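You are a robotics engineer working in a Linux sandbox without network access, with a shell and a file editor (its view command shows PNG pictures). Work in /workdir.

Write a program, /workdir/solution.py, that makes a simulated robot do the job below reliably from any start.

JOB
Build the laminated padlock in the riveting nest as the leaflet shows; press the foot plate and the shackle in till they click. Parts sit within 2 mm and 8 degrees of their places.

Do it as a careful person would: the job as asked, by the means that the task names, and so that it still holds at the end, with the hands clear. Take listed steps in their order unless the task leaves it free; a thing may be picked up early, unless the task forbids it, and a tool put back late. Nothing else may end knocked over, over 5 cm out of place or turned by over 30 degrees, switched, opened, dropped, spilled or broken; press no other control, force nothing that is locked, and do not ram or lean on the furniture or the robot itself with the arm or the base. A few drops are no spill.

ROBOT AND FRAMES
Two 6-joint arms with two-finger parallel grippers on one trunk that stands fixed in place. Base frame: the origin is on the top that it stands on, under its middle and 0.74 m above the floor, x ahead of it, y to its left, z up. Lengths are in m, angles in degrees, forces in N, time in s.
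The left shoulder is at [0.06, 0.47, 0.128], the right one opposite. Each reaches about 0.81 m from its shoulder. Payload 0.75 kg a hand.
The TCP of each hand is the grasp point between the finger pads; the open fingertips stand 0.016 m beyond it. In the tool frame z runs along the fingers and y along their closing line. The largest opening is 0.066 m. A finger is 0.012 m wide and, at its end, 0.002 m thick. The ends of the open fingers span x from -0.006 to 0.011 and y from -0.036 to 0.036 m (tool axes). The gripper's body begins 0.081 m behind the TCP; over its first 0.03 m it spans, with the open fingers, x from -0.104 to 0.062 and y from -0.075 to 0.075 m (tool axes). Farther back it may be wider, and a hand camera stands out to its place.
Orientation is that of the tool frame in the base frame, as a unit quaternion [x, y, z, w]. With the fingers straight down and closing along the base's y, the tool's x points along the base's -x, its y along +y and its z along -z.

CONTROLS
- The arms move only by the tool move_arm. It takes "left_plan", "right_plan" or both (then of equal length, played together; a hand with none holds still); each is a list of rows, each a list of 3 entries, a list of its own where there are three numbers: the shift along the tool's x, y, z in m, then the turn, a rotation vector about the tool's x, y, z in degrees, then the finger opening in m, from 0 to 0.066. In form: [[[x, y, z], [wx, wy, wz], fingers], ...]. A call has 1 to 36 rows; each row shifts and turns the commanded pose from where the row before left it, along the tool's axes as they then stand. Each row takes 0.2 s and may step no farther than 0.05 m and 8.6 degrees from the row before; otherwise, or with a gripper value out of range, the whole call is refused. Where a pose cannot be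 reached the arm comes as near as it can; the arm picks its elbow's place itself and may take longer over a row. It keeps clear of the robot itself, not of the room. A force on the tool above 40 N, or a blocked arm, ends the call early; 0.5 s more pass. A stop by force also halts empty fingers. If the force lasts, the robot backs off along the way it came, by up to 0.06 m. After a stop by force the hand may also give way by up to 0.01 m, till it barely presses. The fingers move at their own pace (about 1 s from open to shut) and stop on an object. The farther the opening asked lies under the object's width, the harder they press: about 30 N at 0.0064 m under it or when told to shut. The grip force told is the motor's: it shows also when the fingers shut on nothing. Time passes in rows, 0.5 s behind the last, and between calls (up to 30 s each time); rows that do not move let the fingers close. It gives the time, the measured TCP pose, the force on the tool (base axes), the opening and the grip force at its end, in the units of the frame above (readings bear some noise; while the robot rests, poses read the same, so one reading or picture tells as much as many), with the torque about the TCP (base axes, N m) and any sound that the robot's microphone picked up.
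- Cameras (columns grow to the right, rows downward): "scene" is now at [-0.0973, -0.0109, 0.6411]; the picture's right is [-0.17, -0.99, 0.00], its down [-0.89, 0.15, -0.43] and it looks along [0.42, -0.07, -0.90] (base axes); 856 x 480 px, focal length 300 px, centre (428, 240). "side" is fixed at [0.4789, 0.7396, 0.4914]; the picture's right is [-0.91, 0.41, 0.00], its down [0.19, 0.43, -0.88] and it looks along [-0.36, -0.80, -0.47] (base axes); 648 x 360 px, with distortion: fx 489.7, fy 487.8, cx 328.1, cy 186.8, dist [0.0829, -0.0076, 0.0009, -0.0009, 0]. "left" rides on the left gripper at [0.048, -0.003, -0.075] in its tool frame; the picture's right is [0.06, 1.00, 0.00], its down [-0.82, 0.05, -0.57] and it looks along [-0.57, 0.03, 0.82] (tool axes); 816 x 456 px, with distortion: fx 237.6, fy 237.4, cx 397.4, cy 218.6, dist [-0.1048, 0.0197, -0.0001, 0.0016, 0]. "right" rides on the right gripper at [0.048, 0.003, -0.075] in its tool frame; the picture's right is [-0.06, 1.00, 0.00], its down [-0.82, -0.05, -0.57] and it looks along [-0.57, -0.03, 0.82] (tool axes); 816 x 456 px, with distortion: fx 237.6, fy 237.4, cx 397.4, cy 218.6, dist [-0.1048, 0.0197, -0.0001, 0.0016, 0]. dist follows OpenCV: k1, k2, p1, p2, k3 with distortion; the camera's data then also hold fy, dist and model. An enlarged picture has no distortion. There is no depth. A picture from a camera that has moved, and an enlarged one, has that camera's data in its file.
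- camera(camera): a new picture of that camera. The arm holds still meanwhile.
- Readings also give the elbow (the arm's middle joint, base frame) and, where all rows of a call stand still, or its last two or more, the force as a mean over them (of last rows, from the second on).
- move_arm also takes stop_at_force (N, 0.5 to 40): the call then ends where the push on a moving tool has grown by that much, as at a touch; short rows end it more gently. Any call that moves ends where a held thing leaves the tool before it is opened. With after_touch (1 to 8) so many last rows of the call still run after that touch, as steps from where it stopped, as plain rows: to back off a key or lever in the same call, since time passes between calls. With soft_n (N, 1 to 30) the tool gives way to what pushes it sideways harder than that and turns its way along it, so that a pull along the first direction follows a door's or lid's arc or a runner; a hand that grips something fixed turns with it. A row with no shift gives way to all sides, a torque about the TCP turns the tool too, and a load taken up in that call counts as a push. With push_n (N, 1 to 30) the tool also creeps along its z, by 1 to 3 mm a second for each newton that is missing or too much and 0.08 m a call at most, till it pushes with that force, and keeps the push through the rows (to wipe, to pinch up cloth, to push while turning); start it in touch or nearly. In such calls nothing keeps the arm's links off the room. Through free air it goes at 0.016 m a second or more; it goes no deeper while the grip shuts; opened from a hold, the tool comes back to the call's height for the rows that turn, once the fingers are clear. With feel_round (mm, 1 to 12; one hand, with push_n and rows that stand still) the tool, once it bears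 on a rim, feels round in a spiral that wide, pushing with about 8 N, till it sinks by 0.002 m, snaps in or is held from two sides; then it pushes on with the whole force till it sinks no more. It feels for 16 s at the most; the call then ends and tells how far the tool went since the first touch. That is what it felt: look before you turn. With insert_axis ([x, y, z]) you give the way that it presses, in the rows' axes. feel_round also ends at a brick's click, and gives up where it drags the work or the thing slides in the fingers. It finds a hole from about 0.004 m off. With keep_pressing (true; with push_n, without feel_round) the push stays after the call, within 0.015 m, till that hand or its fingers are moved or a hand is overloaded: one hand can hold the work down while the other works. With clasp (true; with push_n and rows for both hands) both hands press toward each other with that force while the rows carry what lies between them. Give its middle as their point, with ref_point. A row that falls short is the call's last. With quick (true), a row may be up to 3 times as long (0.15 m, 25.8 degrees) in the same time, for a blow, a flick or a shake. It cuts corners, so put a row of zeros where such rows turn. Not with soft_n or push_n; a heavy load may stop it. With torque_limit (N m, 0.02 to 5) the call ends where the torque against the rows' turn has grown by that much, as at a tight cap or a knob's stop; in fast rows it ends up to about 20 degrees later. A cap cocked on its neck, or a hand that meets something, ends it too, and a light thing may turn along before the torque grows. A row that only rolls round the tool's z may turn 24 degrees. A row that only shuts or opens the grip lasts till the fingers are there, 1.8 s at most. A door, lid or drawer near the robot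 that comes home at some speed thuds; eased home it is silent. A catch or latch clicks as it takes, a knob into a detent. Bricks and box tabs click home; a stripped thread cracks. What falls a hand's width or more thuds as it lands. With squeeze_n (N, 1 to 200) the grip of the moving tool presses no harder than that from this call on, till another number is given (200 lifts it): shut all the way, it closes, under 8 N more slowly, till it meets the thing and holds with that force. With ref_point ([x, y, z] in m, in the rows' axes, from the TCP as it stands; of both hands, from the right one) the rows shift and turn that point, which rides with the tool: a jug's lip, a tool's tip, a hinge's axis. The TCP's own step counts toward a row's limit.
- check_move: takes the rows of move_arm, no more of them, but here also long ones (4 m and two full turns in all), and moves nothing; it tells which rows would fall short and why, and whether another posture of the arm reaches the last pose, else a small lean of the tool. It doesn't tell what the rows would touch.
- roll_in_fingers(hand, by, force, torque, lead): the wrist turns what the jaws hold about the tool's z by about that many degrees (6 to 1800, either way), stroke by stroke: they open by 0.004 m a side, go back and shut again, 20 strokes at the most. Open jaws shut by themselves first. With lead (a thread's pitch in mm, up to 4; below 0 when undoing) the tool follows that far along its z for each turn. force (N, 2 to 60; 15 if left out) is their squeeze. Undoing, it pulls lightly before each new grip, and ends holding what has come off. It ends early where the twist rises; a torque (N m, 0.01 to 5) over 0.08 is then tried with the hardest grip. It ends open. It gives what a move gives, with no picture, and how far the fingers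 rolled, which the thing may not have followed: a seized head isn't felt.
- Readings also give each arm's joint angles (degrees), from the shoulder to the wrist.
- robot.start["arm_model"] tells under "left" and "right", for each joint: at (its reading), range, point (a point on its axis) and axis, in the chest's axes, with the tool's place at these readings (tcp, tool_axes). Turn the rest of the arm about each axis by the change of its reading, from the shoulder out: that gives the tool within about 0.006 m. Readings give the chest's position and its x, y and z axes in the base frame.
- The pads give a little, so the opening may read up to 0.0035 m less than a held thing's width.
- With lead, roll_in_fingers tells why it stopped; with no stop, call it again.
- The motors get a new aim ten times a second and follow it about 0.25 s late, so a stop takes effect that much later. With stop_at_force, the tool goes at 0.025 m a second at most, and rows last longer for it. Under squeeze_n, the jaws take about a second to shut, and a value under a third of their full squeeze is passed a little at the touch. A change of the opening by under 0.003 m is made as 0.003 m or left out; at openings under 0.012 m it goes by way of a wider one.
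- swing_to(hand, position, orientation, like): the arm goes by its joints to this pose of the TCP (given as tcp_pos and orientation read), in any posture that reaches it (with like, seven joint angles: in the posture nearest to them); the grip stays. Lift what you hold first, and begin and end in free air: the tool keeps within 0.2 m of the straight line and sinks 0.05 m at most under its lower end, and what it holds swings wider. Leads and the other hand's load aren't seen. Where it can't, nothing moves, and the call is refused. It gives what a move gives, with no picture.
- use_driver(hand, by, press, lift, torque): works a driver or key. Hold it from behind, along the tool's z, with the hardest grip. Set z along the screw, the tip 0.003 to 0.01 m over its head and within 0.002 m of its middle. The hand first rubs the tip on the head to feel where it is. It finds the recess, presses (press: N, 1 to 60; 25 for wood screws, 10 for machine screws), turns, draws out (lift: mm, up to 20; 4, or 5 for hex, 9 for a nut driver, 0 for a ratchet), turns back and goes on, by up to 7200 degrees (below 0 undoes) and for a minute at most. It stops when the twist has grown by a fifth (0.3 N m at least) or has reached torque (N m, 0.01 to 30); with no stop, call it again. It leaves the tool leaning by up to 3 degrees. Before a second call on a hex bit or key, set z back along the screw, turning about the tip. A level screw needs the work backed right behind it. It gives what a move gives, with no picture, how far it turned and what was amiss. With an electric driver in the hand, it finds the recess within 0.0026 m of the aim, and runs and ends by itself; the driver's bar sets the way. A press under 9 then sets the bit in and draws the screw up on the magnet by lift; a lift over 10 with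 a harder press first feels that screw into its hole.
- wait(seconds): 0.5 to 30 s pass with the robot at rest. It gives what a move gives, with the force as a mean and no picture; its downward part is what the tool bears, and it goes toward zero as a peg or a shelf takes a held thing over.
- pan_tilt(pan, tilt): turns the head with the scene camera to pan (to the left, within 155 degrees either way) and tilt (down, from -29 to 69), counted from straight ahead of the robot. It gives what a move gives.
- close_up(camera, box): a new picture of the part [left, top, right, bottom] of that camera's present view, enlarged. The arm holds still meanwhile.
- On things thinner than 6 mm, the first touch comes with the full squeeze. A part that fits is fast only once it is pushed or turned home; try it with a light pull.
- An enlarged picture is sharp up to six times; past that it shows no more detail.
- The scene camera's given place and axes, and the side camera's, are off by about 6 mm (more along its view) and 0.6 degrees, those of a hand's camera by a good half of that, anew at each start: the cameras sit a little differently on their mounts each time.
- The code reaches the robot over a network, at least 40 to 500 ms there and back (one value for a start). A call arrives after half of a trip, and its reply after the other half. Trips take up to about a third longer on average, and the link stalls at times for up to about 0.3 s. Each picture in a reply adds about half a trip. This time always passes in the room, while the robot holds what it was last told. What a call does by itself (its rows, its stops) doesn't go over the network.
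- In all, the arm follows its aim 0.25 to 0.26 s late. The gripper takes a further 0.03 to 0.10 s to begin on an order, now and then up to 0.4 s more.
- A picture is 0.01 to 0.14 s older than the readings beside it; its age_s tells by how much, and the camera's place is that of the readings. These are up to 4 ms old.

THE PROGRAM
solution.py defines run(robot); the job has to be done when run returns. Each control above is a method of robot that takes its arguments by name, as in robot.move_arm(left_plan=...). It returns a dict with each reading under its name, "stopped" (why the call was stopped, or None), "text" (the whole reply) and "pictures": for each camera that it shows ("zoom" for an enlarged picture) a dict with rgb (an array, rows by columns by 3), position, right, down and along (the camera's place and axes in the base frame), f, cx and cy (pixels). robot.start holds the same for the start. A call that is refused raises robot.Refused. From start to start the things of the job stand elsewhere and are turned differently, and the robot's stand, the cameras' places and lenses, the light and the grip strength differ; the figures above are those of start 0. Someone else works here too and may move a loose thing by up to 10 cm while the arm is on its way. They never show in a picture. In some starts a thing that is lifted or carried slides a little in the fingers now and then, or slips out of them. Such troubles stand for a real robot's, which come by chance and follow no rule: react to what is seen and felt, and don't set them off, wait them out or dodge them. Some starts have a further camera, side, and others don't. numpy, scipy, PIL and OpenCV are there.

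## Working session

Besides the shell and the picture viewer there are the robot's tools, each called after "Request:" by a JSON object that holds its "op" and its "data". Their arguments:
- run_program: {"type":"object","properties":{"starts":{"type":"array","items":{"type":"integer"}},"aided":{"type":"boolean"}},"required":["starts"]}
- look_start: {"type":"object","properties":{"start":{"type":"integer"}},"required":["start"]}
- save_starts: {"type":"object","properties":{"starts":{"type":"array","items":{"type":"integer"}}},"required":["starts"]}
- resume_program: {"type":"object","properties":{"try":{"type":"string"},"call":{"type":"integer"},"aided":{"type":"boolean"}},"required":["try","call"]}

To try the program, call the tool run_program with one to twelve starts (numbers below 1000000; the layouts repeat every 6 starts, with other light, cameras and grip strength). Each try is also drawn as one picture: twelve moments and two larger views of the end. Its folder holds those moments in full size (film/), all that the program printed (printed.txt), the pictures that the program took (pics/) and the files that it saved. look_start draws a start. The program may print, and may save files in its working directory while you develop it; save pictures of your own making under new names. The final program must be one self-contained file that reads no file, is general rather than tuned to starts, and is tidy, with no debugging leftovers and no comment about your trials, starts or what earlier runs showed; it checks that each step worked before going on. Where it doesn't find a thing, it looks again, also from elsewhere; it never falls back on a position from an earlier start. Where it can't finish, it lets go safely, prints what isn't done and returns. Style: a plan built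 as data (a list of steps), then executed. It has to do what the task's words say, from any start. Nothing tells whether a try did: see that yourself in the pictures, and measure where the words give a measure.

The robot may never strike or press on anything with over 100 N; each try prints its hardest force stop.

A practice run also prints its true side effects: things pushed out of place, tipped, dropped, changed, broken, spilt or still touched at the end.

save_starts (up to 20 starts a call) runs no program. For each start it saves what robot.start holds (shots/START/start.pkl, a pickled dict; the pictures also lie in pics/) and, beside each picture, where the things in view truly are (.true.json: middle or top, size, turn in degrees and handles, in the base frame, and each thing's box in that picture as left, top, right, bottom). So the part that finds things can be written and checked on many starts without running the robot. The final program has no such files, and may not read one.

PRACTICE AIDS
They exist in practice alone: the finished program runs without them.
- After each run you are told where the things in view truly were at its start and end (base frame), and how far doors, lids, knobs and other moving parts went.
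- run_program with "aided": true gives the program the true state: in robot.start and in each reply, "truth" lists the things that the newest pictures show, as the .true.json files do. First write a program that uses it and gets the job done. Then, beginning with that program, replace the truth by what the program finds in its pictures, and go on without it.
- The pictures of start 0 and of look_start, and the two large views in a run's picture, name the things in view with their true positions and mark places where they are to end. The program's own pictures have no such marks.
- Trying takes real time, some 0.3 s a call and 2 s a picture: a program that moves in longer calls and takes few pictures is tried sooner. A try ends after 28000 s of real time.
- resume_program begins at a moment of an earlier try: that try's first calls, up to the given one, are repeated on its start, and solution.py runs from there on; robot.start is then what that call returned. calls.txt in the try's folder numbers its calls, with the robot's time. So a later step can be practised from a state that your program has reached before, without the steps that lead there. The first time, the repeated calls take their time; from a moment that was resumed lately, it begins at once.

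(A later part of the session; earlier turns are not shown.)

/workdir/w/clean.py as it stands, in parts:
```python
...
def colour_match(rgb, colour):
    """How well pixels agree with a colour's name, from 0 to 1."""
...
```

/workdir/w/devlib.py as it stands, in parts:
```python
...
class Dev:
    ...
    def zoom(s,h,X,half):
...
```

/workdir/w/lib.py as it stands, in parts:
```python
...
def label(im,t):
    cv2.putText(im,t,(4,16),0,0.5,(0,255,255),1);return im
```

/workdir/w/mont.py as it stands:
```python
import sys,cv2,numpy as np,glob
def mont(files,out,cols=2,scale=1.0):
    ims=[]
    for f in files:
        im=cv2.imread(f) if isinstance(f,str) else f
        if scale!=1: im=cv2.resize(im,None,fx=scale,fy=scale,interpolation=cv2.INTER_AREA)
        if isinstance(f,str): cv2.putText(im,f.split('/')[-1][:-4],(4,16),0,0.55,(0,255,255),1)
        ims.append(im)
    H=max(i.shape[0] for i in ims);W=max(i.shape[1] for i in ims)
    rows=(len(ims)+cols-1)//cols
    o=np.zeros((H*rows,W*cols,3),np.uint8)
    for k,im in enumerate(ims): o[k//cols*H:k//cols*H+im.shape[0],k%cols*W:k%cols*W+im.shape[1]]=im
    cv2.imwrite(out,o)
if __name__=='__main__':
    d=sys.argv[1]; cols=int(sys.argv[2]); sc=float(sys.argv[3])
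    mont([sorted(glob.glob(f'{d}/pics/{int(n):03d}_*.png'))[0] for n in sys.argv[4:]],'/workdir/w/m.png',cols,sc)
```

Request:
{"op": "run_program", "data": {"starts": [84,85,86,87,88,89,90,91,92,93,94,95]}}

```text
start 84: the program ran to its end; ended at 646 s after 612 calls; force stops 0; side effects: none; picture: runs/056_start84/film.png
truly, at the start (base frame, m): padlock bumper middle [0.198, 0.227, 0.006], turned 78.0 degrees; bore plate middle [0.025, -0.305, 0.02], turned 175.0 degrees; bore plate middle [0.034, -0.244, 0.02], turned 170.0 degrees; bore plate middle [0.043, -0.182, 0.02], turned 173.0 degrees; bore plate middle [0.052, -0.121, 0.02], turned 169.0 degrees; latch plate middle [0.26, -0.254, 0.02], turned -167.0 degrees; latch plate middle [0.25, -0.193, 0.02], turned -172.0 degrees; latch plate middle [0.24, -0.132, 0.02], turned -169.0 degrees; shackle plate middle [0.229, -0.071, 0.02], turned -173.0 degrees; shackle plate middle [0.219, -0.01, 0.02], turned -167.0 degrees; padlock core middle [0.198, 0.064, 0.011], turned 108.0 degrees; padlock cam middle [0.106, 0.221, 0.006], turned 103.0 degrees; locking dog middle [0.159, 0.305, 0.006], turned 73.0 degrees; locking dog middle [0.028, 0.297, 0.006], turned 61.0 degrees; riveted foot plate middle [0.304, 0.237, 0.022], turned 111.0 degrees; padlock shackle middle [0.025, 0.144, 0.043], turned 77.0 degrees
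truly, at the end (base frame, m): padlock bumper middle [0.105, 0.005, 0.02], turned 90.0 degrees; bore plate middle [0.106, 0.005, 0.034], turned 90.0 degrees; bore plate middle [0.105, 0.005, 0.022], turned 90.0 degrees; bore plate middle [0.105, 0.005, 0.026], turned 90.0 degrees; bore plate middle [0.105, 0.005, 0.03], turned 90.0 degrees; latch plate middle [0.105, 0.004, 0.038], turned -90.0 degrees; latch plate middle [0.105, 0.005, 0.042], turned -90.0 degrees; latch plate middle [0.105, 0.005, 0.046], turned -90.0 degrees; shackle plate middle [0.105, 0.004, 0.05], turned -90.0 degrees; shackle plate middle [0.105, 0.004, 0.054], turned -90.0 degrees; padlock core middle [0.105, 0.005, 0.031], turned 90.0 degrees; padlock cam middle [0.105, 0.005, 0.042], turned 90.0 degrees; locking dog middle [0.105, -0.006, 0.042], turned 90.0 degrees; locking dog middle [0.105, 0.015, 0.042], turned 90.0 degrees; riveted foot plate middle [0.105, 0.005, 0.038], turned 90.0 degrees; padlock shackle middle [0.105, 0.005, 0.074], turned 90.0 degrees
The padlock is built.

start 85: the program ran to its end; ended at 806 s after 702 calls; force stops 0; side effects: none; picture: runs/056_start85/film.png
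truly, at the start (base frame, m): padlock bumper middle [0.308, 0.133, 0.006], turned 97.0 degrees; bore plate middle [0.099, -0.313, 0.02], turned -151.0 degrees; bore plate middle [0.072, -0.258, 0.02], turned -156.0 degrees; bore plate middle [0.045, -0.202, 0.02], turned -153.0 degrees; bore plate middle [0.018, -0.146, 0.02], turned -157.0 degrees; latch plate middle [0.214, -0.29, 0.02], turned -172.0 degrees; latch plate middle [0.209, -0.228, 0.02], turned -177.0 degrees; latch plate middle [0.203, -0.166, 0.02], turned -174.0 degrees; shackle plate middle [0.198, -0.105, 0.02], turned -178.0 degrees; shackle plate middle [0.193, -0.043, 0.02], turned -172.0 degrees; padlock core middle [0.09, 0.154, 0.011], turned 92.0 degrees; padlock cam middle [0.212, 0.156, 0.006], turned 120.0 degrees; locking dog middle [0.078, 0.263, 0.006], turned 59.0 degrees; locking dog middle [0.193, 0.227, 0.006], turned 75.0 degrees; riveted foot plate middle [0.15, 0.253, 0.022], turned 87.0 degrees; padlock shackle middle [-0.002, 0.246, 0.043], turned 111.0 degrees
truly, at the end (base frame, m): padlock bumper middle [0.105, 0.005, 0.02], turned 90.0 degrees; bore plate middle [0.105, 0.005, 0.034], turned -90.0 degrees; bore plate middle [0.105, 0.004, 0.022], turned -90.0 degrees; bore plate middle [0.105, 0.004, 0.026], turned -90.0 degrees; bore plate middle [0.105, 0.005, 0.03], turned -90.0 degrees; latch plate middle [0.105, 0.005, 0.038], turned -90.0 degrees; latch plate middle [0.105, 0.005, 0.042], turned 90.0 degrees; latch plate middle [0.105, 0.005, 0.046], turned -90.0 degrees; shackle plate middle [0.105, 0.005, 0.05], turned -90.0 degrees; shackle plate middle [0.105, 0.005, 0.054], turned -90.0 degrees; padlock core middle [0.105, 0.004, 0.031], turned 90.0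 degrees; padlock cam middle [0.105, 0.004, 0.042], turned 90.0 degrees; locking dog middle [0.105, 0.015, 0.042], turned 90.0 degrees; locking dog middle [0.105, -0.006, 0.042], turned 90.0 degrees; riveted foot plate middle [0.105, 0.005, 0.038], turned 90.0 degrees; padlock shackle middle [0.105, 0.005, 0.074], turned 91.0 degrees
put foot plate: it can't be made out from close by
put latch plate: it slipped out of the fingers
The padlock is built.

start 86: the program ran to its end; ended at 900 s after 720 calls; force stops 0; side effects: none; picture: runs/056_start86/film.png
truly, at the start (base frame, m): padlock bumper middle [0.133, 0.219, 0.006], turned 98.0 degrees; bore plate middle [0.064, -0.29, 0.02], turned -175.0 degrees; bore plate middle [0.062, -0.228, 0.02], turned 180.0 degrees; bore plate middle [0.06, -0.166, 0.02], turned -177.0 degrees; bore plate middle [0.058, -0.104, 0.02], turned 179.0 degrees; latch plate middle [0.297, -0.214, 0.02], turned -168.0 degrees; latch plate middle [0.287, -0.152, 0.02], turned -173.0 degrees; latch plate middle [0.277, -0.091, 0.02], turned -170.0 degrees; shackle plate middle [0.267, -0.03, 0.02], turned -174.0 degrees; shackle plate middle [0.257, 0.031, 0.02], turned -168.0 degrees; padlock core middle [0.26, 0.101, 0.011], turned 120.0 degrees; padlock cam middle [0.259, 0.23, 0.006], turned 105.0 degrees; locking dog middle [0.178, 0.323, 0.006], turned 46.0 degrees; locking dog middle [0.258, 0.306, 0.006], turned 121.0 degrees; riveted foot plate middle [0.345, 0.295, 0.022], turned 101.0 degrees; padlock shackle middle [0.003, 0.201, 0.043], turned 74.0 degrees
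truly, at the end (base frame, m): padlock bumper middle [0.155, 0.055, 0.02], turned 90.0 degrees; bore plate middle [0.155, 0.055, 0.022], turned -90.0 degrees; bore plate middle [0.155, 0.055, 0.026], turned 90.0 degrees; bore plate middle [0.155, 0.055, 0.03], turned -90.0 degrees; bore plate middle [0.155, 0.055, 0.034], turned 90.0 degrees; latch plate middle [0.156, 0.055, 0.038], turned -90.0 degrees; latch plate middle [0.155, 0.055, 0.042], turned -90.0 degrees; latch plate middle [0.155, 0.054, 0.046], turned -90.0 degrees; shackle plate middle [0.155, 0.055, 0.05], turned -90.0 degrees; shackle plate middle [0.155, 0.055, 0.054], turned -90.0 degrees; padlock core middle [0.155, 0.055, 0.031], turned 90.0 degrees; padlock cam middle [0.155, 0.055, 0.042], turned 90.0 degrees; locking dog middle [0.155, 0.044, 0.042], turned 90.0 degrees; locking dog middle [0.155, 0.065, 0.042], turned 90.0 degrees; riveted foot plate middle [0.155, 0.055, 0.038], turned 90.0 degrees; padlock shackle middle [0.155, 0.055, 0.074], turned 90.0 degrees
put bore plate: it slipped out of the fingers
put bore plate: it slipped out of the fingers
The padlock is built.

start 87: the program ran to its end; ended at 1071 s after 800 calls; force stops 0; side effects: none; picture: runs/056_start87/film.png
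truly, at the start (base frame, m): padlock bumper middle [0.082, -0.101, 0.006], turned -102.0 degrees; bore plate middle [0.325, 0.225, 0.02], turned -2.0 degrees; bore plate middle [0.32, 0.164, 0.02], turned -7.0 degrees; bore plate middle [0.315, 0.102, 0.02], turned -4.0 degrees; bore plate middle [0.31, 0.04, 0.02], turned -8.0 degrees; latch plate middle [0.072, 0.332, 0.02], turned 0.0 degrees; latch plate middle [0.069, 0.27, 0.02], turned -5.0 degrees; latch plate middle [0.066, 0.208, 0.02], turned -2.0 degrees; shackle plate middle [0.063, 0.146, 0.02], turned -6.0 degrees; shackle plate middle [0.06, 0.084, 0.02], turned 0.0 degrees; padlock core middle [0.234, -0.131, 0.011], turned -106.0 degrees; padlock cam middle [0.272, -0.147, 0.006], turned -55.0 degrees; locking dog middle [0.114, -0.248, 0.006], turned -97.0 degrees; locking dog middle [0.155, -0.39, 0.006], turned -50.0 degrees; riveted foot plate middle [0.097, -0.315, 0.022], turned -62.0 degrees; padlock shackle middle [0.265, -0.286, 0.043], turned -112.0 degrees
truly, at the end (base frame, m): padlock bumper middle [0.195, -0.005, 0.02], turned -90.0 degrees; bore plate middle [0.195, -0.005, 0.022], turned -90.0 degrees; bore plate middle [0.195, -0.005, 0.026], turned -90.0 degrees; bore plate middle [0.195, -0.005, 0.03], turned -90.0 degrees; bore plate middle [0.195, -0.005, 0.034], turned -90.0 degrees; latch plate middle [0.195, -0.005, 0.046], turned -90.0 degrees; latch plate middle [0.195, -0.004, 0.038], turned -90.0 degrees; latch plate middle [0.195, -0.005, 0.042], turned -90.0 degrees; shackle plate middle [0.195, -0.004, 0.05], turned -90.0 degrees; shackle plate middle [0.195, -0.004, 0.054], turned 90.0 degrees; padlock core middle [0.195, -0.005, 0.031], turned -91.0 degrees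; padlock cam middle [0.195, -0.005, 0.042], turned -90.0 degrees; locking dog middle [0.195, 0.006, 0.042], turned -90.0 degrees; riveted foot plate middle [0.195, -0.005, 0.038], turned -90.0 degrees; padlock shackle middle [0.195, -0.005, 0.074], turned -90.0 degrees; shackle stand middle [0.265, -0.287, 0.012], turned -112.0 degrees
put bore plate: it slipped out of the fingers
put bore plate: it slipped out of the fingers
put shackle plate: it slipped out of the fingers
The padlock is built.

start 88: the program ran to its end; ended at 1014 s after 696 calls; force stops 0; side effects: none; picture: runs/056_start88/film.png
truly, at the start (base frame, m): padlock bumper middle [0.178, 0.21, 0.006], turned 103.0 degrees; bore plate middle [0.093, -0.311, 0.02], turned -143.0 degrees; bore plate middle [0.059, -0.26, 0.02], turned -148.0 degrees; bore plate middle [0.024, -0.208, 0.02], turned -145.0 degrees; bore plate middle [-0.01, -0.157, 0.02], turned -149.0 degrees; latch plate middle [0.192, -0.344, 0.02], turned 162.0 degrees; latch plate middle [0.215, -0.286, 0.02], turned 157.0 degrees; latch plate middle [0.238, -0.228, 0.02], turned 160.0 degrees; shackle plate middle [0.26, -0.171, 0.02], turned 156.0 degrees; shackle plate middle [0.283, -0.113, 0.02], turned 162.0 degrees; padlock core middle [0.108, 0.18, 0.011], turned 121.0 degrees; padlock cam middle [0.066, 0.113, 0.006], turned 118.0 degrees; locking dog middle [0.049, 0.288, 0.006], turned 70.0 degrees; locking dog middle [-0.013, 0.369, 0.006], turned 106.0 degrees; riveted foot plate middle [0.227, 0.299, 0.022], turned 87.0 degrees; padlock shackle middle [0.018, 0.197, 0.043], turned 76.0 degrees
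truly, at the end (base frame, m): padlock bumper middle [0.105, 0.005, 0.02], turned 90.0 degrees; bore plate middle [0.105, 0.005, 0.022], turned -90.0 degrees; bore plate middle [0.105, 0.005, 0.026], turned -90.0 degrees; bore plate middle [0.105, 0.005, 0.03], turned -90.0 degrees; bore plate middle [0.105, 0.005, 0.034], turned -90.0 degrees; latch plate middle [0.105, 0.005, 0.038], turned -90.0 degrees; latch plate middle [0.105, 0.005, 0.042], turned -90.0 degrees; latch plate middle [0.105, 0.005, 0.046], turned -90.0 degrees; shackle plate middle [0.105, 0.005, 0.05], turned -90.0 degrees; shackle plate middle [0.105, 0.004, 0.054], turned -90.0 degrees; padlock core middle [0.105, 0.005, 0.031], turned 90.0 degrees; padlock cam middle [0.105, 0.005, 0.042], turned -90.0 degrees; locking dog middle [0.105, 0.015, 0.042], turned 90.0 degrees; riveted foot plate middle [0.105, 0.005, 0.038], turned 90.0 degrees; padlock shackle middle [0.105, 0.005, 0.074], turned 90.0 degrees; long plate rest middle [0.238, -0.228, 0.009], turned 69.0 degrees
The padlock is built.

start 89: the program ran to its end; ended at 690 s after 663 calls; force stops 0; side effects: none; picture: runs/056_start89/film.png
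truly, at the start (base frame, m): padlock bumper middle [0.299, 0.078, 0.006], turned 116.0 degrees; bore plate middle [0.014, -0.298, 0.02], turned 176.0 degrees; bore plate middle [0.021, -0.237, 0.02], turned 171.0 degrees; bore plate middle [0.028, -0.175, 0.02], turned 174.0 degrees; bore plate middle [0.036, -0.114, 0.02], turned 170.0 degrees; latch plate middle [0.29, -0.409, 0.02], turned -162.0 degrees; latch plate middle [0.274, -0.349, 0.02], turned -167.0 degrees; latch plate middle [0.258, -0.289, 0.02], turned -164.0 degrees; shackle plate middle [0.242, -0.229, 0.02], turned -168.0 degrees; shackle plate middle [0.227, -0.169, 0.02], turned -162.0 degrees; padlock core middle [-0.008, 0.168, 0.011], turned 61.0 degrees; padlock cam middle [0.209, 0.226, 0.006], turned 115.0 degrees; locking dog middle [0.151, 0.258, 0.006], turned 72.0 degrees; locking dog middle [-0.025, 0.249, 0.006], turned 114.0 degrees; riveted foot plate middle [0.278, 0.182, 0.022], turned 70.0 degrees; padlock shackle middle [0.047, 0.278, 0.043], turned 96.0 degrees
truly, at the end (base frame, m): padlock bumper middle [0.105, 0.005, 0.02], turned 90.0 degrees; bore plate middle [0.105, 0.004, 0.022], turned 90.0 degrees; bore plate middle [0.105, 0.004, 0.026], turned 90.0 degrees; bore plate middle [0.106, 0.004, 0.03], turned 90.0 degrees; bore plate middle [0.106, 0.004, 0.034], turned 90.0 degrees; latch plate middle [0.106, 0.005, 0.038], turned -90.0 degrees; latch plate middle [0.106, 0.005, 0.042], turned -90.0 degrees; latch plate middle [0.105, 0.005, 0.046], turned -90.0 degrees; shackle plate middle [0.105, 0.005, 0.05], turned -90.0 degrees; shackle plate middle [0.105, 0.005, 0.054], turned -90.0 degrees; padlock core middle [0.106, 0.004, 0.031], turned 90.0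 degrees; padlock cam middle [0.105, 0.004, 0.042], turned 90.0 degrees; locking dog middle [0.105, 0.015, 0.042], turned 90.0 degrees; locking dog middle [0.105, -0.006, 0.042], turned 90.0 degrees; riveted foot plate middle [0.105, 0.005, 0.038], turned 90.0 degrees; padlock shackle middle [0.105, 0.005, 0.074], turned 90.0 degrees
put bore plate: it slipped out of the fingers
The padlock is built.

start 90: the program ran to its end; ended at 1060 s after 663 calls; force stops 0; side effects: none; picture: runs/056_start90/film.png
truly, at the start (base frame, m): padlock bumper middle [0.198, 0.226, 0.006], turned 78.0 degrees; bore plate middle [0.025, -0.305, 0.02], turned 175.0 degrees; bore plate middle [0.034, -0.244, 0.02], turned 170.0 degrees; bore plate middle [0.043, -0.182, 0.02], turned 173.0 degrees; bore plate middle [0.052, -0.121, 0.02], turned 169.0 degrees; latch plate middle [0.26, -0.255, 0.02], turned -167.0 degrees; latch plate middle [0.25, -0.193, 0.02], turned -172.0 degrees; latch plate middle [0.24, -0.132, 0.02], turned -169.0 degrees; shackle plate middle [0.229, -0.071, 0.02], turned -173.0 degrees; shackle plate middle [0.219, -0.01, 0.02], turned -167.0 degrees; padlock core middle [0.198, 0.063, 0.011], turned 108.0 degrees; padlock cam middle [0.106, 0.221, 0.006], turned 103.0 degrees; locking dog middle [0.159, 0.305, 0.006], turned 73.0 degrees; locking dog middle [0.028, 0.297, 0.006], turned 60.0 degrees; riveted foot plate middle [0.304, 0.237, 0.022], turned 111.0 degrees; padlock shackle middle [0.026, 0.144, 0.043], turned 77.0 degrees
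truly, at the end (base frame, m): padlock bumper middle [0.105, 0.005, 0.02], turned 90.0 degrees; bore plate middle [0.105, 0.005, 0.023], turned 90.0 degrees; bore plate middle [0.105, 0.005, 0.027], turned 90.0 degrees; bore plate middle [0.105, 0.005, 0.031], turned 90.0 degrees; bore plate middle [0.105, 0.005, 0.035], turned 90.0 degrees; latch plate middle [0.105, 0.004, 0.039], turned -90.0 degrees; latch plate middle [0.105, 0.005, 0.043], turned -90.0 degrees; latch plate middle [0.105, 0.005, 0.047], turned -90.0 degrees; shackle plate middle [0.105, 0.005, 0.051], turned -90.0 degrees; shackle plate middle [0.105, 0.005, 0.055], turned -90.0 degrees; padlock core middle [0.105, 0.005, 0.031], turned 90.0 degrees; padlock cam middle [0.105, 0.005, 0.042], turned 90.0 degrees; locking dog middle [0.105, -0.006, 0.042], turned 90.0 degrees; locking dog middle [0.105, 0.015, 0.042], turned 90.0 degrees; riveted foot plate middle [0.105, 0.005, 0.038], turned 90.0 degrees; padlock shackle middle [0.105, 0.005, 0.074], turned 90.0 degrees
put bore plate: it slipped out of the fingers
put latch plate: it slipped out of the fingers
The padlock is built.

start 91: the program ran to its end; ended at 669 s after 630 calls; force stops 0; side effects: none; picture: runs/056_start91/film.png
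truly, at the start (base frame, m): padlock bumper middle [0.308, 0.133, 0.006], turned 97.0 degrees; bore plate middle [0.099, -0.313, 0.02], turned -151.0 degrees; bore plate middle [0.072, -0.258, 0.02], turned -156.0 degrees; bore plate middle [0.045, -0.202, 0.02], turned -153.0 degrees; bore plate middle [0.018, -0.146, 0.02], turned -157.0 degrees; latch plate middle [0.214, -0.29, 0.02], turned -172.0 degrees; latch plate middle [0.209, -0.228, 0.02], turned -177.0 degrees; latch plate middle [0.203, -0.167, 0.02], turned -174.0 degrees; shackle plate middle [0.198, -0.105, 0.02], turned -178.0 degrees; shackle plate middle [0.193, -0.043, 0.02], turned -172.0 degrees; padlock core middle [0.09, 0.154, 0.011], turned 92.0 degrees; padlock cam middle [0.212, 0.156, 0.006], turned 120.0 degrees; locking dog middle [0.078, 0.263, 0.006], turned 59.0 degrees; locking dog middle [0.193, 0.227, 0.006], turned 75.0 degrees; riveted foot plate middle [0.15, 0.253, 0.022], turned 87.0 degrees; padlock shackle middle [-0.002, 0.246, 0.043], turned 111.0 degrees
truly, at the end (base frame, m): padlock bumper middle [0.105, 0.005, 0.02], turned 90.0 degrees; bore plate middle [0.105, 0.005, 0.034], turned -90.0 degrees; bore plate middle [0.105, 0.005, 0.022], turned -90.0 degrees; bore plate middle [0.105, 0.005, 0.026], turned -90.0 degrees; bore plate middle [0.105, 0.005, 0.03], turned -90.0 degrees; latch plate middle [0.105, 0.005, 0.038], turned -90.0 degrees; latch plate middle [0.106, 0.005, 0.042], turned -90.0 degrees; latch plate middle [0.106, 0.004, 0.046], turned -90.0 degrees; shackle plate middle [0.105, 0.004, 0.05], turned -91.0 degrees; shackle plate middle [0.105, 0.004, 0.054], turned -90.0 degrees; padlock core middle [0.105, 0.005, 0.031], turned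 90.0 degrees; padlock cam middle [0.105, 0.005, 0.042], turned 90.0 degrees; locking dog middle [0.106, 0.015, 0.042], turned 90.0 degrees; locking dog middle [0.105, -0.006, 0.042], turned 90.0 degrees; riveted foot plate middle [0.105, 0.005, 0.038], turned 90.0 degrees; padlock shackle middle [0.105, 0.005, 0.074], turned 89.0 degrees
The padlock is built.

start 92: the program ran to its end; ended at 1031 s after 696 calls; force stops 0; side effects: none; picture: runs/056_start92/film.png
truly, at the start (base frame, m): padlock bumper middle [0.133, 0.219, 0.006], turned 98.0 degrees; bore plate middle [0.064, -0.29, 0.02], turned -175.0 degrees; bore plate middle [0.062, -0.228, 0.02], turned 180.0 degrees; bore plate middle [0.06, -0.166, 0.02], turned -177.0 degrees; bore plate middle [0.058, -0.104, 0.02], turned 179.0 degrees; latch plate middle [0.297, -0.214, 0.02], turned -168.0 degrees; latch plate middle [0.287, -0.152, 0.02], turned -173.0 degrees; latch plate middle [0.277, -0.091, 0.02], turned -170.0 degrees; shackle plate middle [0.267, -0.03, 0.02], turned -174.0 degrees; shackle plate middle [0.257, 0.031, 0.02], turned -168.0 degrees; padlock core middle [0.26, 0.101, 0.011], turned 120.0 degrees; padlock cam middle [0.259, 0.23, 0.006], turned 105.0 degrees; locking dog middle [0.178, 0.323, 0.006], turned 46.0 degrees; locking dog middle [0.258, 0.306, 0.006], turned 121.0 degrees; riveted foot plate middle [0.345, 0.295, 0.022], turned 101.0 degrees; padlock shackle middle [0.003, 0.201, 0.043], turned 74.0 degrees
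truly, at the end (base frame, m): padlock bumper middle [0.155, 0.055, 0.02], turned 90.0 degrees; bore plate middle [0.155, 0.054, 0.023], turned 90.0 degrees; bore plate middle [0.155, 0.055, 0.027], turned -90.0 degrees; bore plate middle [0.156, 0.055, 0.031], turned -90.0 degrees; bore plate middle [0.155, 0.055, 0.035], turned 90.0 degrees; latch plate middle [0.156, 0.055, 0.039], turned -90.0 degrees; latch plate middle [0.156, 0.055, 0.043], turned -90.0 degrees; latch plate middle [0.155, 0.054, 0.047], turned -90.0 degrees; shackle plate middle [0.155, 0.054, 0.051], turned -90.0 degrees; shackle plate middle [0.155, 0.054, 0.055], turned -90.0 degrees; padlock core middle [0.155, 0.055, 0.031], turned 90.0 degrees; padlock cam middle [0.155, 0.055, 0.042], turned 90.0 degrees; locking dog middle [0.155, 0.044, 0.042], turned 90.0 degrees; locking dog middle [0.155, 0.065, 0.042], turned 90.0 degrees; riveted foot plate middle [0.155, 0.055, 0.038], turned 90.0 degrees; padlock shackle middle [0.155, 0.055, 0.074], turned 90.0 degrees
put bore plate: it slipped out of the fingers
put core: it can't be made out from close by
The padlock is built.

start 93: the program ran to its end; ended at 1150 s after 874 calls; force stops 0; side effects: none; picture: runs/056_start93/film.png
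truly, at the start (base frame, m): padlock bumper middle [0.082, -0.101, 0.006], turned -102.0 degrees; bore plate middle [0.325, 0.225, 0.02], turned -2.0 degrees; bore plate middle [0.32, 0.164, 0.02], turned -7.0 degrees; bore plate middle [0.315, 0.102, 0.02], turned -4.0 degrees; bore plate middle [0.31, 0.04, 0.02], turned -8.0 degrees; latch plate middle [0.072, 0.332, 0.02], turned 0.0 degrees; latch plate middle [0.069, 0.27, 0.02], turned -5.0 degrees; latch plate middle [0.066, 0.208, 0.02], turned -2.0 degrees; shackle plate middle [0.063, 0.146, 0.02], turned -6.0 degrees; shackle plate middle [0.06, 0.084, 0.02], turned 0.0 degrees; padlock core middle [0.234, -0.131, 0.011], turned -106.0 degrees; padlock cam middle [0.272, -0.147, 0.006], turned -55.0 degrees; locking dog middle [0.114, -0.248, 0.006], turned -97.0 degrees; locking dog middle [0.155, -0.39, 0.006], turned -50.0 degrees; riveted foot plate middle [0.097, -0.315, 0.022], turned -62.0 degrees; padlock shackle middle [0.265, -0.286, 0.043], turned -112.0 degrees
truly, at the end (base frame, m): padlock bumper middle [0.195, -0.005, 0.02], turned -90.0 degrees; bore plate middle [0.195, -0.004, 0.022], turned -90.0 degrees; bore plate middle [0.195, -0.005, 0.026], turned 90.0 degrees; bore plate middle [0.195, -0.005, 0.03], turned -90.0 degrees; bore plate middle [0.195, -0.005, 0.034], turned -90.0 degrees; latch plate middle [0.195, -0.004, 0.046], turned 90.0 degrees; latch plate middle [0.195, -0.004, 0.038], turned -90.0 degrees; latch plate middle [0.195, -0.004, 0.042], turned -90.0 degrees; shackle plate middle [0.195, -0.004, 0.05], turned -90.0 degrees; shackle plate middle [0.195, -0.004, 0.054], turned -90.0 degrees; padlock core middle [0.195, -0.005, 0.031], turned -90.0 degrees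; padlock cam middle [0.195, -0.004, 0.042], turned -91.0 degrees; locking dog middle [0.195, -0.015, 0.042], turned -90.0 degrees; riveted foot plate middle [0.195, -0.005, 0.038], turned -90.0 degrees; padlock shackle middle [0.195, -0.005, 0.074], turned -90.0 degrees; shackle stand middle [0.265, -0.287, 0.012], turned -112.0 degrees
put bore plate: it slipped out of the fingers
put core: it can't be made out from close by
put bore plate: it slipped out of the fingers
put bore plate: it doesn't go down
The padlock is built.

start 94: the program ran to its end; ended at 1234 s after 755 calls; force stops 0; side effects: none; picture: runs/056_start94/film.png
truly, at the start (base frame, m): padlock bumper middle [0.178, 0.21, 0.006], turned 103.0 degrees; bore plate middle [0.093, -0.311, 0.02], turned -143.0 degrees; bore plate middle [0.059, -0.26, 0.02], turned -148.0 degrees; bore plate middle [0.024, -0.208, 0.02], turned -145.0 degrees; bore plate middle [-0.01, -0.157, 0.02], turned -149.0 degrees; latch plate middle [0.193, -0.344, 0.02], turned 162.0 degrees; latch plate middle [0.215, -0.286, 0.02], turned 157.0 degrees; latch plate middle [0.238, -0.228, 0.02], turned 160.0 degrees; shackle plate middle [0.26, -0.171, 0.02], turned 156.0 degrees; shackle plate middle [0.283, -0.113, 0.02], turned 162.0 degrees; padlock core middle [0.108, 0.18, 0.011], turned 121.0 degrees; padlock cam middle [0.066, 0.114, 0.006], turned 118.0 degrees; locking dog middle [0.049, 0.288, 0.006], turned 70.0 degrees; locking dog middle [-0.013, 0.369, 0.006], turned 106.0 degrees; riveted foot plate middle [0.226, 0.299, 0.022], turned 87.0 degrees; padlock shackle middle [0.017, 0.197, 0.043], turned 76.0 degrees
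truly, at the end (base frame, m): padlock bumper middle [0.105, 0.005, 0.02], turned 90.0 degrees; bore plate middle [0.105, 0.004, 0.022], turned -90.0 degrees; bore plate middle [0.105, 0.004, 0.026], turned -90.0 degrees; bore plate middle [0.105, 0.004, 0.03], turned -90.0 degrees; bore plate middle [0.105, 0.004, 0.034], turned -90.0 degrees; latch plate middle [0.105, 0.004, 0.038], turned 90.0 degrees; latch plate middle [0.105, 0.004, 0.042], turned -90.0 degrees; latch plate middle [0.105, 0.004, 0.046], turned -90.0 degrees; shackle plate middle [0.105, 0.004, 0.05], turned -90.0 degrees; shackle plate middle [0.105, 0.004, 0.054], turned -90.0 degrees; padlock core middle [0.105, 0.004, 0.031], turned 90.0 degrees; padlock cam middle [0.105, 0.004, 0.042], turned 90.0 degrees; locking dog middle [0.105, 0.015, 0.042], turned 90.0 degrees; riveted foot plate middle [0.105, 0.005, 0.038], turned 90.0 degrees; padlock shackle middle [0.105, 0.005, 0.074], turned 90.0 degrees; long plate rest middle [0.238, -0.228, 0.009], turned 69.0 degrees
put bumper: it can't be made out from close by
put latch plate: it slipped out of the fingers
put latch plate: it slipped out of the fingers
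The padlock is built.

start 95: the program ran to its end; ended at 1101 s after 754 calls; force stops 0; side effects: none; picture: runs/056_start95/film.png
truly, at the start (base frame, m): padlock bumper middle [0.299, 0.078, 0.006], turned 116.0 degrees; bore plate middle [0.014, -0.298, 0.02], turned 176.0 degrees; bore plate middle [0.021, -0.237, 0.02], turned 171.0 degrees; bore plate middle [0.028, -0.175, 0.02], turned 174.0 degrees; bore plate middle [0.036, -0.114, 0.02], turned 170.0 degrees; latch plate middle [0.29, -0.409, 0.02], turned -162.0 degrees; latch plate middle [0.274, -0.349, 0.02], turned -167.0 degrees; latch plate middle [0.258, -0.289, 0.02], turned -164.0 degrees; shackle plate middle [0.242, -0.229, 0.02], turned -168.0 degrees; shackle plate middle [0.227, -0.169, 0.02], turned -162.0 degrees; padlock core middle [-0.008, 0.168, 0.011], turned 61.0 degrees; padlock cam middle [0.209, 0.226, 0.006], turned 115.0 degrees; locking dog middle [0.151, 0.258, 0.006], turned 72.0 degrees; locking dog middle [-0.025, 0.249, 0.006], turned 114.0 degrees; riveted foot plate middle [0.278, 0.182, 0.022], turned 70.0 degrees; padlock shackle middle [0.047, 0.278, 0.043], turned 96.0 degrees
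truly, at the end (base frame, m): padlock bumper middle [0.105, 0.005, 0.02], turned 90.0 degrees; bore plate middle [0.105, 0.005, 0.022], turned 90.0 degrees; bore plate middle [0.105, 0.005, 0.026], turned 90.0 degrees; bore plate middle [0.105, 0.005, 0.03], turned 90.0 degrees; bore plate middle [0.105, 0.005, 0.034], turned 90.0 degrees; latch plate middle [0.105, 0.004, 0.038], turned -90.0 degrees; latch plate middle [0.105, 0.005, 0.042], turned -90.0 degrees; latch plate middle [0.105, 0.005, 0.046], turned -90.0 degrees; shackle plate middle [0.105, 0.005, 0.05], turned -90.0 degrees; shackle plate middle [0.106, 0.005, 0.054], turned -90.0 degrees; padlock core middle [0.105, 0.005, 0.031], turned 90.0 degrees; padlock cam middle [0.105, 0.005, 0.042], turned 90.0 degrees; locking dog middle [0.105, 0.015, 0.042], turned 90.0 degrees; riveted foot plate middle [0.105, 0.005, 0.038], turned 90.0 degrees; padlock shackle middle [0.105, 0.005, 0.074], turned 90.0 degrees; long plate rest middle [0.258, -0.289, 0.009], turned 105.0 degrees
put core: it doesn't go down
The padlock is built.
```

```bash
cd /workdir/w; cat > chk.py <<'EOF'
from lib import *
ims=[]
for run in sorted(glob.glob('/workdir/runs/%s_*'%sys.argv[1])):
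    fs=sorted(glob.glob(run+'/pics/*zoom.png'),key=lambda f:int(f.split('/')[-1].split('_')[0]))
    for f in fs[::-1]:
        im=cv2.imread(f);rgb=im[:,:,::-1]
        r=colour_match(rgb,'red')>0.6;o=colour_match(rgb,'orange')>0.6
        if r.sum()>250 and o.sum()>500:
            y,x=np.median(np.argwhere(r),axis=0).astype(int);h=170
            c=cv2.getRectSubPix(im,(2*h,2*h),(float(x),float(y)))
            ims.append(label(cv2.resize(c,(400,400)),run[-7:]+' '+f.split('/')[-1]+' of '+fs[-1].split('/')[-1][:3]));break
mont(ims,'/workdir/w/m.png',4)
EOF
python3 chk.py 056
```

```text
(no output)
```

View /workdir/w/m.png

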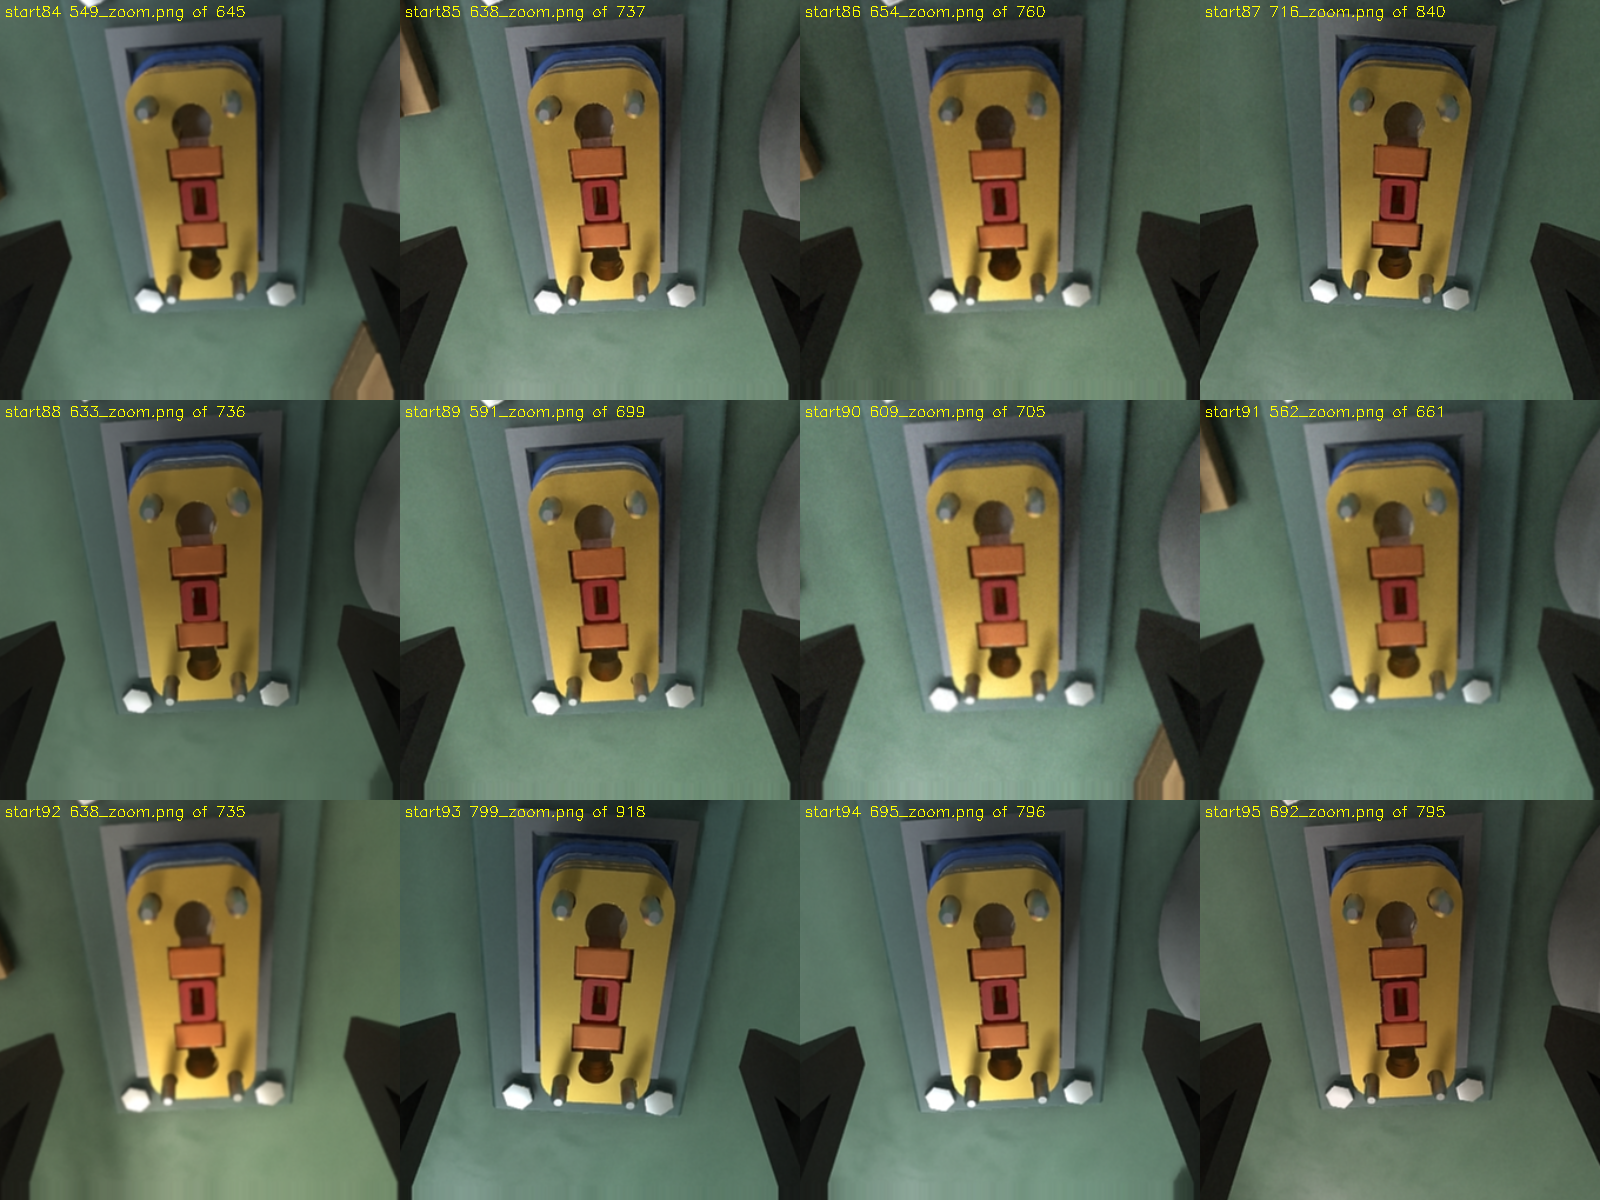

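View /workdir/runs/056_start94/film.png

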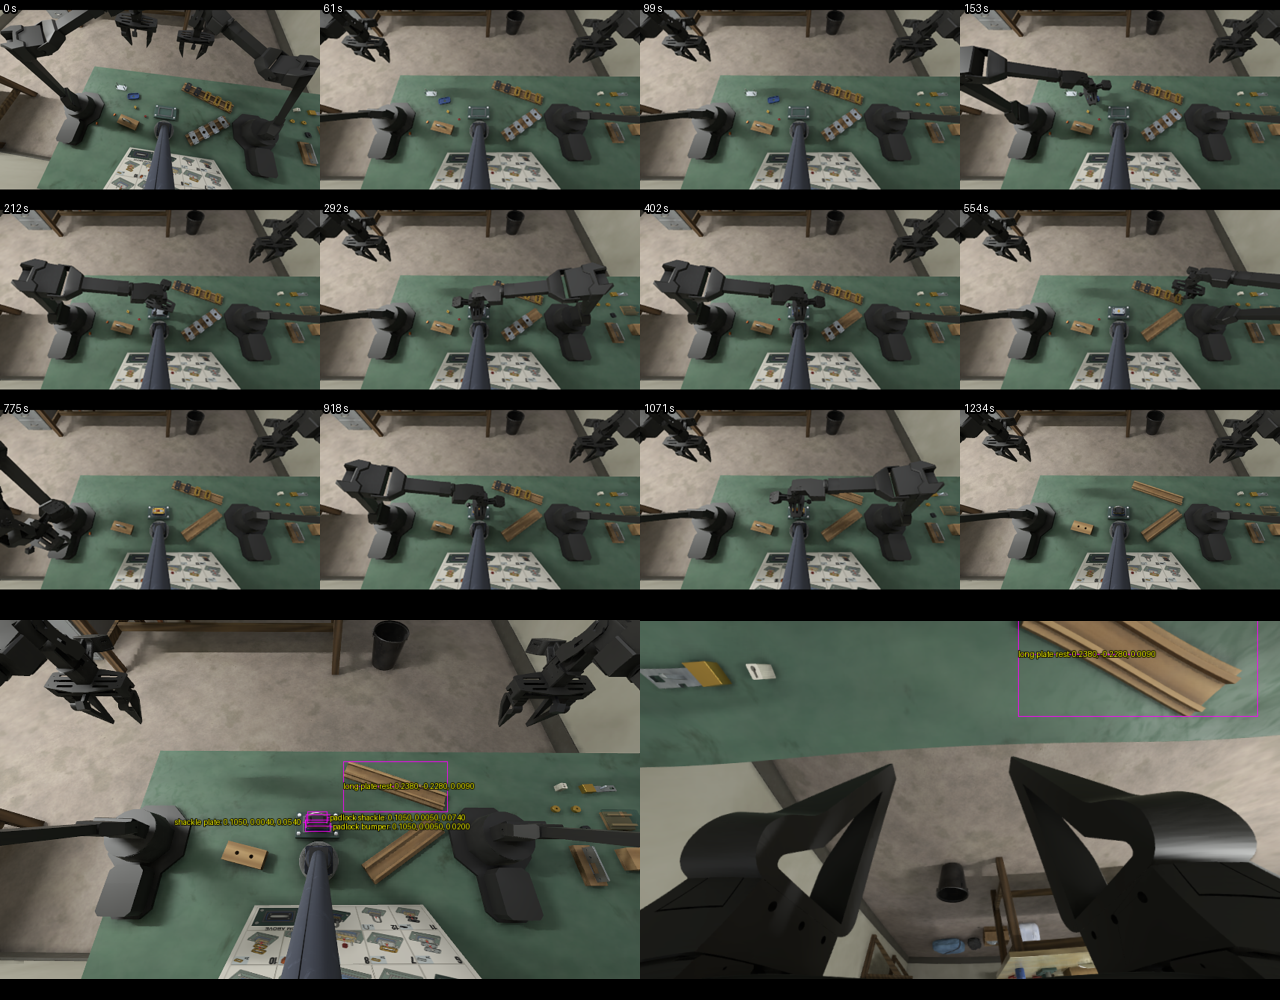

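```bash
cd /workdir; cmp solution.py old/solution_056_clean.py && echo "solution.py is the file that was run"; cat runs/056_*/printed.txt | sort | uniq -c; echo "tries with slips: $(grep -l slipped runs/056_*/printed.txt | wc -l)"; grep -nE "open\(|pickle|imwrite|truth" solution.py | wc -l
```

```text
solution.py is the file that was run
     12 The padlock is built.
      1 put bore plate: it doesn't go down
      9 put bore plate: it slipped out of the fingers
      1 put bumper: it can't be made out from close by
      2 put core: it can't be made out from close by
      1 put core: it doesn't go down
      1 put foot plate: it can't be made out from close by
      4 put latch plate: it slipped out of the fingers
      1 put shackle plate: it slipped out of the fingers
tries with slips: 8
0
```

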